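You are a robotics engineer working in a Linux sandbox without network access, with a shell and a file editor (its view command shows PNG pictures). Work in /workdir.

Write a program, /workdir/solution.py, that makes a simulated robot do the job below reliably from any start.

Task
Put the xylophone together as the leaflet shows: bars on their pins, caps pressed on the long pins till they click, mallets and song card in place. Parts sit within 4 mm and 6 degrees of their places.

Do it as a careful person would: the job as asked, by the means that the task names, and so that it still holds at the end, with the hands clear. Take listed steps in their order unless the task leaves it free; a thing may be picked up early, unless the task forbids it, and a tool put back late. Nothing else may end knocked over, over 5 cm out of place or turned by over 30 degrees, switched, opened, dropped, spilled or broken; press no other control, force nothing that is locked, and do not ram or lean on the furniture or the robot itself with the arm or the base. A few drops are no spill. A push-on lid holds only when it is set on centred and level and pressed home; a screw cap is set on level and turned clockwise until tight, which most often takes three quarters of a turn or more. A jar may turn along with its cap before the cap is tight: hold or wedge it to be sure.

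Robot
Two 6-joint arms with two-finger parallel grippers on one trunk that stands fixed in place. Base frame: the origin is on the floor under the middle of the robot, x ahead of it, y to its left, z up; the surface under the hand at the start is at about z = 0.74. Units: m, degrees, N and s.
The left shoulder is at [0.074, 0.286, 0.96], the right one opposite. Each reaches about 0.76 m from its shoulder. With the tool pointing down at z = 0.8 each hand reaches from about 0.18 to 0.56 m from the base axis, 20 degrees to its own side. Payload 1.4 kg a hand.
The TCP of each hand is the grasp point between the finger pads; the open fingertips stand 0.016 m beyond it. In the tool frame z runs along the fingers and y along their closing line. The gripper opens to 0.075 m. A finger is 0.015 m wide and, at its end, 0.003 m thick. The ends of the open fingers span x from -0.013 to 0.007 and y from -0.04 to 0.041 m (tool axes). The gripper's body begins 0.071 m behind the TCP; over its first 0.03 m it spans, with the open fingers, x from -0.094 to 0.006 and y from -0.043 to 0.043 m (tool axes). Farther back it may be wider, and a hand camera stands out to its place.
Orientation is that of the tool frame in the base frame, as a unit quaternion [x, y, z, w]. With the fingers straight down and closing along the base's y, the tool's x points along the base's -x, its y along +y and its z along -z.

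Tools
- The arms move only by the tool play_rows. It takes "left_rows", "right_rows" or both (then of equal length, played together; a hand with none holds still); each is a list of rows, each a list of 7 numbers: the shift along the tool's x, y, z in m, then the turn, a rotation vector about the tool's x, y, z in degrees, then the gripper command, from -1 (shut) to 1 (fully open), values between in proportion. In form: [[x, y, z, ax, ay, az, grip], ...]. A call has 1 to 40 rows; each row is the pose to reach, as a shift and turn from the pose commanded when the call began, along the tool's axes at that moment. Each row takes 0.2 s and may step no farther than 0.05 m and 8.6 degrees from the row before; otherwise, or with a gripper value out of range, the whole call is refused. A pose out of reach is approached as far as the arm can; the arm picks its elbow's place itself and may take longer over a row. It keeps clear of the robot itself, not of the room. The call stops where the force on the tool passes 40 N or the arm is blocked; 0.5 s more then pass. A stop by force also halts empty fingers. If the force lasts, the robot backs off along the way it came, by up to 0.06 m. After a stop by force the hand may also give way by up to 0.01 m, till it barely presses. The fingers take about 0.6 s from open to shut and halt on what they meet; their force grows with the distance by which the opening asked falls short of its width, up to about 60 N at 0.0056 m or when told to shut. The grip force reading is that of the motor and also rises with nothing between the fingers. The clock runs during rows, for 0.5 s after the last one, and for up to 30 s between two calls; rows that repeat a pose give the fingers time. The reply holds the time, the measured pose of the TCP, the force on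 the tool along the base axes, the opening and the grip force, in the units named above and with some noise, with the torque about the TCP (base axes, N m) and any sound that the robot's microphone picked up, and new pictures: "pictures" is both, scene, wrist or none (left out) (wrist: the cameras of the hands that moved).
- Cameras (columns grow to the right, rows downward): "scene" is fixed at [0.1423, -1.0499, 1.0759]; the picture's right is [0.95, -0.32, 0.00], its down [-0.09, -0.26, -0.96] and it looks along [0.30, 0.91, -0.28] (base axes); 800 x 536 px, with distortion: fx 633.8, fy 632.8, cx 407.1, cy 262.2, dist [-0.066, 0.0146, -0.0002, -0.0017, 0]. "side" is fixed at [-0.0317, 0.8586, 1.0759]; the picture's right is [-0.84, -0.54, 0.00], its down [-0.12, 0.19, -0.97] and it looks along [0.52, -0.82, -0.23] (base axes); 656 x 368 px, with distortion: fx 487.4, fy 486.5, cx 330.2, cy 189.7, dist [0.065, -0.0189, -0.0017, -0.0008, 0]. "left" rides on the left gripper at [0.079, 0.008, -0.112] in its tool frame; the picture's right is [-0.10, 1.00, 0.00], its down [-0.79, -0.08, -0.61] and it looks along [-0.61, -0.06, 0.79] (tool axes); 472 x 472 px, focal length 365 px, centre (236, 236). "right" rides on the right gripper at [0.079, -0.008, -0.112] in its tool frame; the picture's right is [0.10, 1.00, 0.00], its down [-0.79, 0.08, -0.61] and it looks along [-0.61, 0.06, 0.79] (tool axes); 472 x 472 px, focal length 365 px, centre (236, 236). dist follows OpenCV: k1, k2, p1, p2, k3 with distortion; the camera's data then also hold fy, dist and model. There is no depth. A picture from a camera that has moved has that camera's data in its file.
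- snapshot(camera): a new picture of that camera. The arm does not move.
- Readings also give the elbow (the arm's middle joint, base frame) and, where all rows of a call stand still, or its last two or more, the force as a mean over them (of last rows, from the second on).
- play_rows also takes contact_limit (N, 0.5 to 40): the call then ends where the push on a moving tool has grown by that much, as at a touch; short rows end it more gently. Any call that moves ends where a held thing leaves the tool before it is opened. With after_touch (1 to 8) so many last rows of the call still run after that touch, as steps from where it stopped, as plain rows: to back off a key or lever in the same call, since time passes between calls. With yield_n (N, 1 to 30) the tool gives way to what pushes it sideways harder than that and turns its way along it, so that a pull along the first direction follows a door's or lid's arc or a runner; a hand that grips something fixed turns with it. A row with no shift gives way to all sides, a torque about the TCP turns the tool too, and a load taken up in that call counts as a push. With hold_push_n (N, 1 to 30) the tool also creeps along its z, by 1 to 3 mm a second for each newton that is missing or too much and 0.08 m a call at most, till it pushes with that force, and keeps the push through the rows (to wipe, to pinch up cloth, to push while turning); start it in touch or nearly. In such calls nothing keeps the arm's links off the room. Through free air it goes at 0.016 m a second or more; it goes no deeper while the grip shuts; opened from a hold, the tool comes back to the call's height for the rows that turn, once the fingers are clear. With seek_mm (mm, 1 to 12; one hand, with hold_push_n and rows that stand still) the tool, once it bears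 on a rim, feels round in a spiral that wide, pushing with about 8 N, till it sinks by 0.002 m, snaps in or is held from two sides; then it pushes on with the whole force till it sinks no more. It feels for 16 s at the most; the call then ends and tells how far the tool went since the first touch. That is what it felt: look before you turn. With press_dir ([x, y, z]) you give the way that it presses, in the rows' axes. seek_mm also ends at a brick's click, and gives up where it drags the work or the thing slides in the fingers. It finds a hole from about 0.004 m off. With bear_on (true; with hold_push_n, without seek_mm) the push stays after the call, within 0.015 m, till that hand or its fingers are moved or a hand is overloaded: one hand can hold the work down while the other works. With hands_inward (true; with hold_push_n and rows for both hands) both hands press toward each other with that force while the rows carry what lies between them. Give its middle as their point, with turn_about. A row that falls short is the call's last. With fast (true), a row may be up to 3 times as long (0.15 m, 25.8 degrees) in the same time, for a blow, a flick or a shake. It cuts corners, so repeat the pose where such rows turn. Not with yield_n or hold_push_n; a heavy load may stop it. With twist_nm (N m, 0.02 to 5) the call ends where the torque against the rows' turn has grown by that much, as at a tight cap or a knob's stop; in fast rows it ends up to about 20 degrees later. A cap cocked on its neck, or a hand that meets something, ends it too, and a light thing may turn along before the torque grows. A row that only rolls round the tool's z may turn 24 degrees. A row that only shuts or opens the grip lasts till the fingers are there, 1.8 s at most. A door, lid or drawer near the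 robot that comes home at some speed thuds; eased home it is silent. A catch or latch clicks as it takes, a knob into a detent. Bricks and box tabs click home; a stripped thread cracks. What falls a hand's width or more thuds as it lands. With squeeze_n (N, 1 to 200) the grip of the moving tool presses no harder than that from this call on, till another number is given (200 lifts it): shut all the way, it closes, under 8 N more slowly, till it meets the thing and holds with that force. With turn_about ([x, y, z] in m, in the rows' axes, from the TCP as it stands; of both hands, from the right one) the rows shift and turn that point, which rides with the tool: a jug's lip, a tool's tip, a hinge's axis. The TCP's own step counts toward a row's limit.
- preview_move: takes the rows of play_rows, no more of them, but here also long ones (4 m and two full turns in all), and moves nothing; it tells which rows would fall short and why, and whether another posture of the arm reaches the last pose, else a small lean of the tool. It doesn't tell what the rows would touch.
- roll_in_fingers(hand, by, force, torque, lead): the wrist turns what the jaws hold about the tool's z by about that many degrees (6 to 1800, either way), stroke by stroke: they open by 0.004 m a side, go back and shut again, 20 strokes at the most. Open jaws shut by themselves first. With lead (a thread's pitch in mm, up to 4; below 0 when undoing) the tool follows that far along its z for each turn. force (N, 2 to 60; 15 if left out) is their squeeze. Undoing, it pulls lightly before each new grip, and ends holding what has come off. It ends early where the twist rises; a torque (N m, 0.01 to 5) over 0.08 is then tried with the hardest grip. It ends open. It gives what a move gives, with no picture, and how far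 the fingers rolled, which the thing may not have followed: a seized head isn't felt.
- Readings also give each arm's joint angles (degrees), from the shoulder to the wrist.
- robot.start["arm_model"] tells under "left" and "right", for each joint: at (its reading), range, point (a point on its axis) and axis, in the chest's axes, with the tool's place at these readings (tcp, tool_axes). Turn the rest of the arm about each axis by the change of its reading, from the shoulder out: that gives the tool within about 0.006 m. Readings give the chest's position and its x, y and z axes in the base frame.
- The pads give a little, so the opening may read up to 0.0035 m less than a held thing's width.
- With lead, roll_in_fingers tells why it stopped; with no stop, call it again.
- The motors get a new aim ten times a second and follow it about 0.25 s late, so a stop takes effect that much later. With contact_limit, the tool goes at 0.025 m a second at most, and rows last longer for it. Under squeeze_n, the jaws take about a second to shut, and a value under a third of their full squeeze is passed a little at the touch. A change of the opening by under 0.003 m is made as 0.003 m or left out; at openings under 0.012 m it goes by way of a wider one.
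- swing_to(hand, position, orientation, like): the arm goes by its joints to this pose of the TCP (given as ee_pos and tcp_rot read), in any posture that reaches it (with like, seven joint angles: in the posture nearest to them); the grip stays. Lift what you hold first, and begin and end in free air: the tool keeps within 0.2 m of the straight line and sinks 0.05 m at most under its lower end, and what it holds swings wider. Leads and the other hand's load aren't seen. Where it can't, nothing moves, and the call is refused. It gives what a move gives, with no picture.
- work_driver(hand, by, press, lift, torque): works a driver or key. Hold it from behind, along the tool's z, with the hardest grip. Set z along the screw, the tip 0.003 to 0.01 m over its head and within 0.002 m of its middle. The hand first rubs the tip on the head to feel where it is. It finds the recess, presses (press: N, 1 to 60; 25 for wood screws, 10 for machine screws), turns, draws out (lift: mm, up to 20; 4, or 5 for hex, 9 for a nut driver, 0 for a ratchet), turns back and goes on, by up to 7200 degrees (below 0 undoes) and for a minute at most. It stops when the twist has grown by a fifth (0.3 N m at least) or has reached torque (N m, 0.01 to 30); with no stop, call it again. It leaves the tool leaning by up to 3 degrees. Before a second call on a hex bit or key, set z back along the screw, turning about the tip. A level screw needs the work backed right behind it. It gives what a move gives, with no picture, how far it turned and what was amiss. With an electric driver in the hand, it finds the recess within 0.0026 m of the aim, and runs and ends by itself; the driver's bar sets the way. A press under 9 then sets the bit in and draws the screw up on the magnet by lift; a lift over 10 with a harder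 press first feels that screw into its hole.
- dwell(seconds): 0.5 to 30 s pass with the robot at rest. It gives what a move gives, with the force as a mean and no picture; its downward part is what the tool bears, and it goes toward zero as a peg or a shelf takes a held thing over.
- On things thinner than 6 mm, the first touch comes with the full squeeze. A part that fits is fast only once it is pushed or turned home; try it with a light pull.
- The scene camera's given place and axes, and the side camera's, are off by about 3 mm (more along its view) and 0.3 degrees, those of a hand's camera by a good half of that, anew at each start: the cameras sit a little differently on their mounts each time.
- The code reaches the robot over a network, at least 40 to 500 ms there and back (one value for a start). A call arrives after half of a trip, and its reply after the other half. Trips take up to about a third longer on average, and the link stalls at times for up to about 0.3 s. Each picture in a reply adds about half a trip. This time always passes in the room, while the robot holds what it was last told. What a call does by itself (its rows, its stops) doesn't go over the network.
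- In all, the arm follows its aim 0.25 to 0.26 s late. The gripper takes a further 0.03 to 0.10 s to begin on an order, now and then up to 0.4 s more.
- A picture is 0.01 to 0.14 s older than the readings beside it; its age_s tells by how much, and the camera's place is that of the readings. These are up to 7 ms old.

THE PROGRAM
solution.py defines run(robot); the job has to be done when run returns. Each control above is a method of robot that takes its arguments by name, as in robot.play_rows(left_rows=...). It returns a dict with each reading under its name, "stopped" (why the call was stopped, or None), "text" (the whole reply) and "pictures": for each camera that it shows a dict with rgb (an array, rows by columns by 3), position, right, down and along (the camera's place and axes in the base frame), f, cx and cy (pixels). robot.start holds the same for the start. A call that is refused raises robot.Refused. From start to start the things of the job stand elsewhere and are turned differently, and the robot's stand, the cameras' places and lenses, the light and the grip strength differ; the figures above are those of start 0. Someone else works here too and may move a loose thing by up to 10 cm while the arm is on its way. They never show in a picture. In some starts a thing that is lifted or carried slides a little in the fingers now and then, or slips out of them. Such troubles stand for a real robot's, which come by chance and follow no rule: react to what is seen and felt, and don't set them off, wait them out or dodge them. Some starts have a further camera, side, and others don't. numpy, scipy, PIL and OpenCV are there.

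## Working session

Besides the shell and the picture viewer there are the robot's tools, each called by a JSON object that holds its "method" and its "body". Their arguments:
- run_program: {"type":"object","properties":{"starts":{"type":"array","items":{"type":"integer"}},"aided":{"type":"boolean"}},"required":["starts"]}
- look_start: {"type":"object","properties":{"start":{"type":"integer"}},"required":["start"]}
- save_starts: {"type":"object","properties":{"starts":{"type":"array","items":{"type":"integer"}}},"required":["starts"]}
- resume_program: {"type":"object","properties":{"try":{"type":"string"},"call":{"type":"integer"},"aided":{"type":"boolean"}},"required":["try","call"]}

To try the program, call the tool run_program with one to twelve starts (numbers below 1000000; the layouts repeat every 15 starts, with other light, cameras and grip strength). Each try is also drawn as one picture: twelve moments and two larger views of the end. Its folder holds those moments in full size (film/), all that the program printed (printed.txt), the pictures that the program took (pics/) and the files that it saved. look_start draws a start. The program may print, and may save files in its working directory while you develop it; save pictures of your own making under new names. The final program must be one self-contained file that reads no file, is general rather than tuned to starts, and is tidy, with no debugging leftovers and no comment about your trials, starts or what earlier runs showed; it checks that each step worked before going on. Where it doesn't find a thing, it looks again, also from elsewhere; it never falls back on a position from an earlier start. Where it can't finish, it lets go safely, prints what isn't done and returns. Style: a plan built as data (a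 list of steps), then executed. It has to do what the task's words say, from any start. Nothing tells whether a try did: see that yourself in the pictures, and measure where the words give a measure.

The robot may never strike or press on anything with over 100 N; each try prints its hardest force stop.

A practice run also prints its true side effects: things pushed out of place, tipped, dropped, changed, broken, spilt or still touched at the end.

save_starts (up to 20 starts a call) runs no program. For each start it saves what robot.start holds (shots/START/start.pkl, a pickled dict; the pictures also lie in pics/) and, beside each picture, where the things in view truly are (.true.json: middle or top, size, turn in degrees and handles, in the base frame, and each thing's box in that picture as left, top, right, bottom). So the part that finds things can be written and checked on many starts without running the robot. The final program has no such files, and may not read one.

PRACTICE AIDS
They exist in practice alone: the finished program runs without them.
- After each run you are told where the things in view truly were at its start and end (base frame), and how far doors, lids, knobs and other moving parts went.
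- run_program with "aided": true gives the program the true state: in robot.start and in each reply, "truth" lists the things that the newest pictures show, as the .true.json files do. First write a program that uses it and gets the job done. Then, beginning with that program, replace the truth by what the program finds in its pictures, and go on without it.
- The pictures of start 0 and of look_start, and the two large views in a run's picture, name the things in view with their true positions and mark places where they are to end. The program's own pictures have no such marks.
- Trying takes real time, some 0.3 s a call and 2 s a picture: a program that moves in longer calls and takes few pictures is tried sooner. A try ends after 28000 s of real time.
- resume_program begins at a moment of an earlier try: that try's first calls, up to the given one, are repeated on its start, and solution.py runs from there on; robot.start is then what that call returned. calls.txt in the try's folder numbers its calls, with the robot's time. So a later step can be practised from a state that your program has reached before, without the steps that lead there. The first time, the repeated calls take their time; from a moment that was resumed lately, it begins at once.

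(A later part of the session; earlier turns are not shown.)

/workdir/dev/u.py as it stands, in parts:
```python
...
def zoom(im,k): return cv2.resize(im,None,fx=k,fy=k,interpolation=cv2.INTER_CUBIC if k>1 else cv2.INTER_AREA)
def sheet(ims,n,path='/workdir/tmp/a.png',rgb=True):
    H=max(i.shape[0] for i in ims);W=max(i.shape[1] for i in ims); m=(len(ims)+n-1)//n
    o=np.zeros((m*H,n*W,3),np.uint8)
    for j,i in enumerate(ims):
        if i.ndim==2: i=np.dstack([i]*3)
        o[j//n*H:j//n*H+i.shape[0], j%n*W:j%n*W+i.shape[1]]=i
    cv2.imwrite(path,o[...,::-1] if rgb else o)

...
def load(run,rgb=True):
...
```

View /workdir/tmp/a.png

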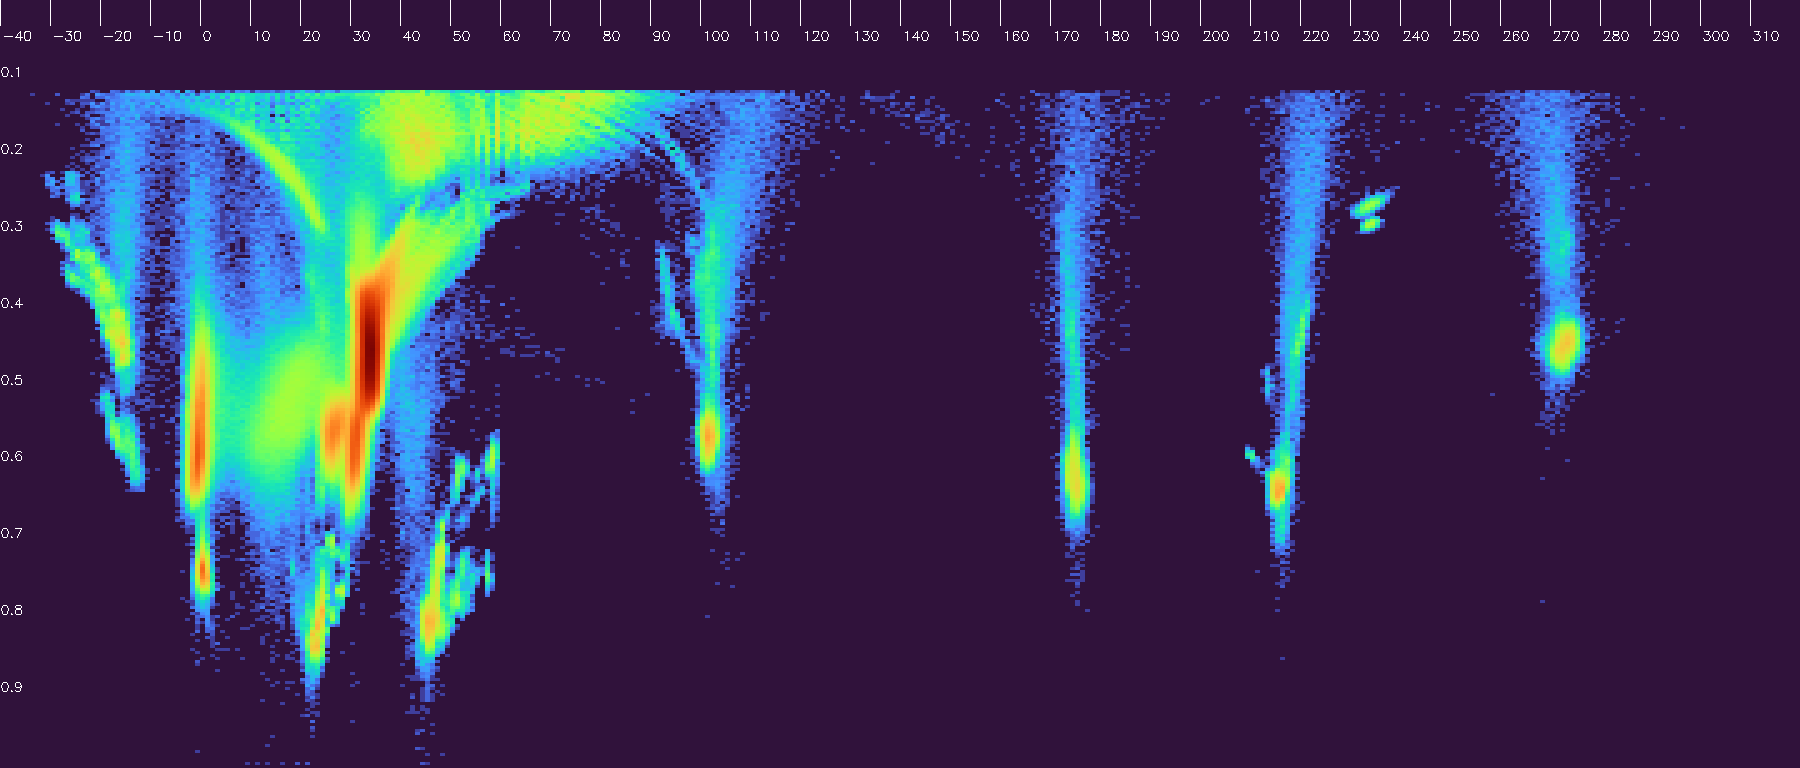

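```bash
cd /workdir && python3 - <<'E'
import sys; sys.path.insert(0,'dev')
from u import *
RUN=lambda s: f'{5 if s<12 else 6:03d}_start{s}'
o=[]
L,N=load(RUN(6)); ims=[p['rgb'] for n,k,r,t in L[1:] for p in r['pictures'].values()]
o+=[ims[i] for i in (0,1,2,3,10,11)]
L,N=load(RUN(10)); ims=[p['rgb'] for n,k,r,t in L[1:] for p in r['pictures'].values()]
o+=[ims[19+i] for i in (0,2,3,7,10,11)]
sheet([i[:340] for i in o],4)
E
```

```text
(no output)
```

View /workdir/tmp/a.png

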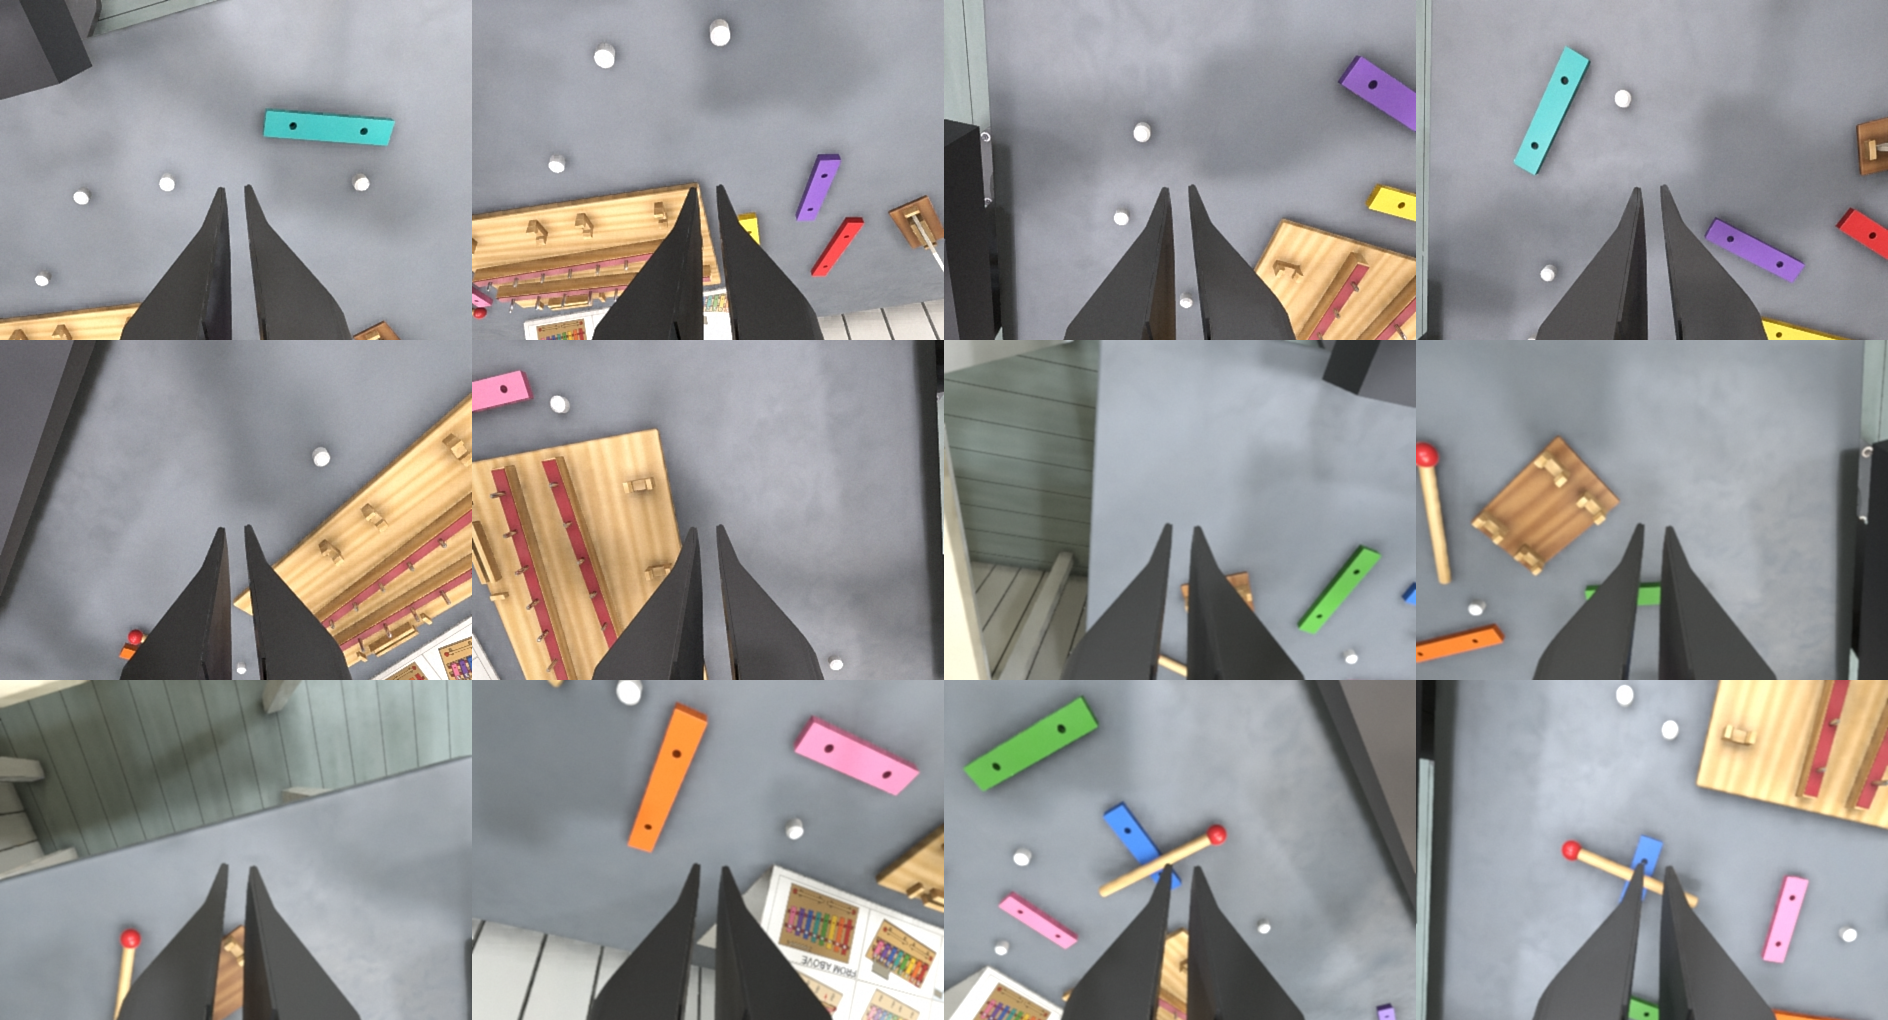

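```bash
cd /workdir && cat >> dev/u.py <<'E'
RUN=lambda s: f'{5 if s<12 else 6:03d}_start{s}'
E
python3 - <<'E'
import sys; sys.path.insert(0,'dev')
from u import *
o=[]
for s in range(15):
    L,N=load(RUN(s)); ims=[p['rgb'] for n,k,r,t in L[1:] for p in r['pictures'].values()]
    b=[np.percentile(i[:180].min(2),75) for i in ims]
    for i in np.argsort(b)[-2:]: o.append((b[i],s,i,ims[i]))
o.sort(key=lambda x:-x[0]); print([x[:3] for x in o[:8]])
sheet([x[3][:340] for x in o[:8]],4)
E
```

```text
[(np.float64(207.0), 6, np.int64(22)), (np.float64(187.0), 0, np.int64(22)), (np.float64(184.0), 0, np.int64(21)), (np.float64(183.0), 6, np.int64(0)), (np.float64(182.0), 10, np.int64(30)), (np.float64(178.0), 3, np.int64(22)), (np.float64(177.0), 10, np.int64(20)), (np.float64(175.0), 2, np.int64(22))]
```

View /workdir/tmp/a.png

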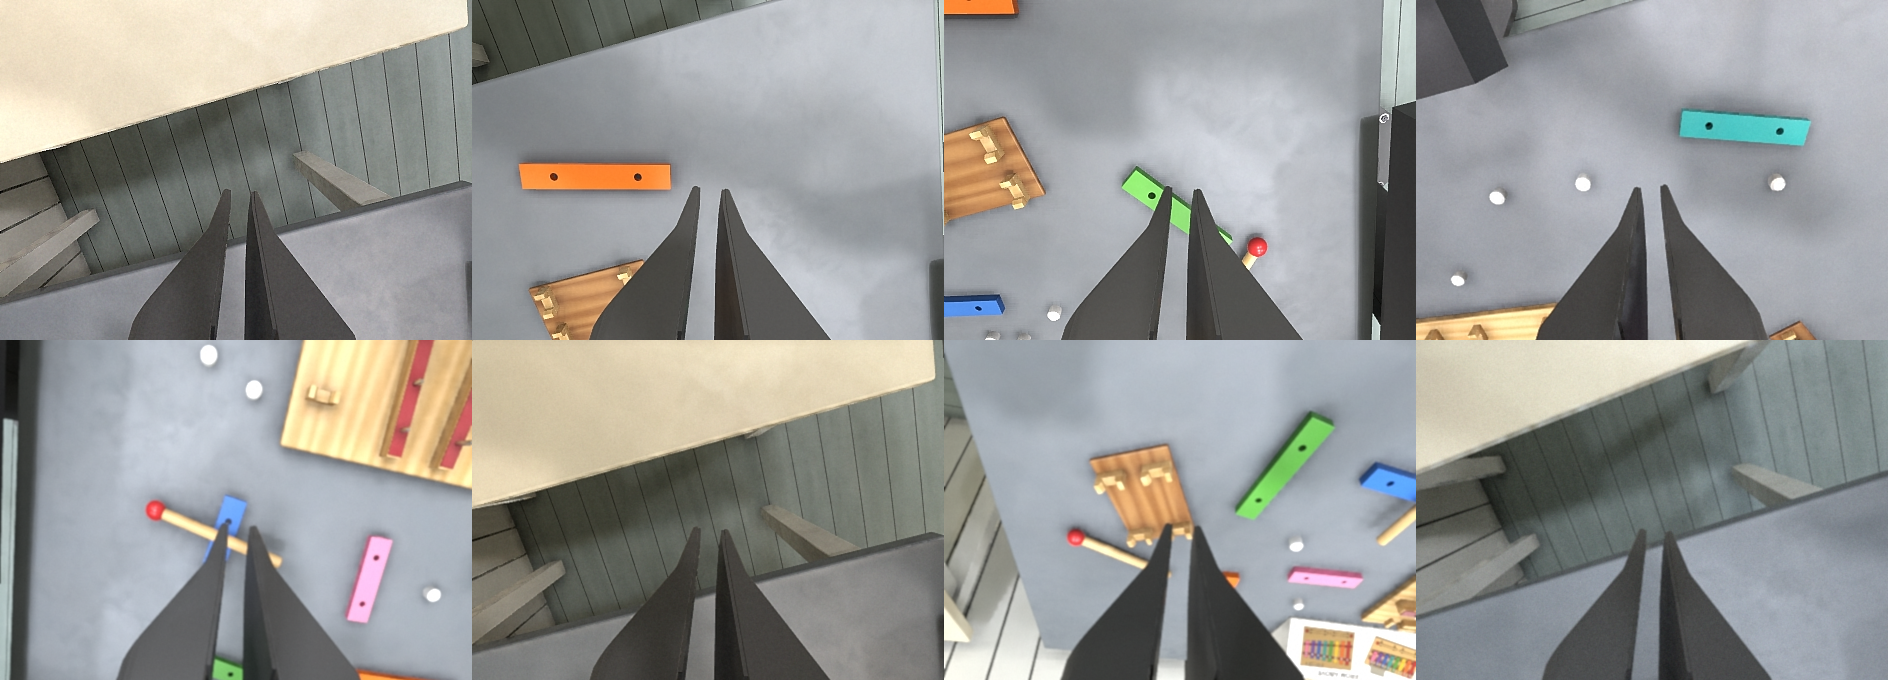

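```bash
cd /workdir && python3 - <<'E'
import sys; sys.path.insert(0,'dev')
from u import *
def ims(s):
    L,N=load(RUN(s)); return [p['rgb'] for n,k,r,t in L[1:] for p in r['pictures'].values()]
a=ims(0); o=[]
z=lambda im,x,y,w=150: zoom(im[y:y+w,x:x+w],450/w)
o+=[z(a[9],250,20),z(a[8],60,60),z(a[28],20,30),z(a[27],230,60)]
o+=[z(a[4],130,20),z(a[5],130,0),z(a[23],220,0,170),z(a[21],322,20,150)]
L=pickle.load(open('runs/004_start14/log.pkl','rb')); g=[r['pictures']['left']['rgb'] for t,r in L[1:] if r.get('pictures')]
o+=[z(g[0],130,20,220),z(g[1],130,20,220)]
L=pickle.load(open('runs/004_start5/log.pkl','rb')); g=[r['pictures']['left']['rgb'] for t,r in L[1:] if r.get('pictures')]
o+=[z(g[0],130,20,220),z(g[1],130,20,220)]
sheet(o,4)
E
```

```text
(no output)
```

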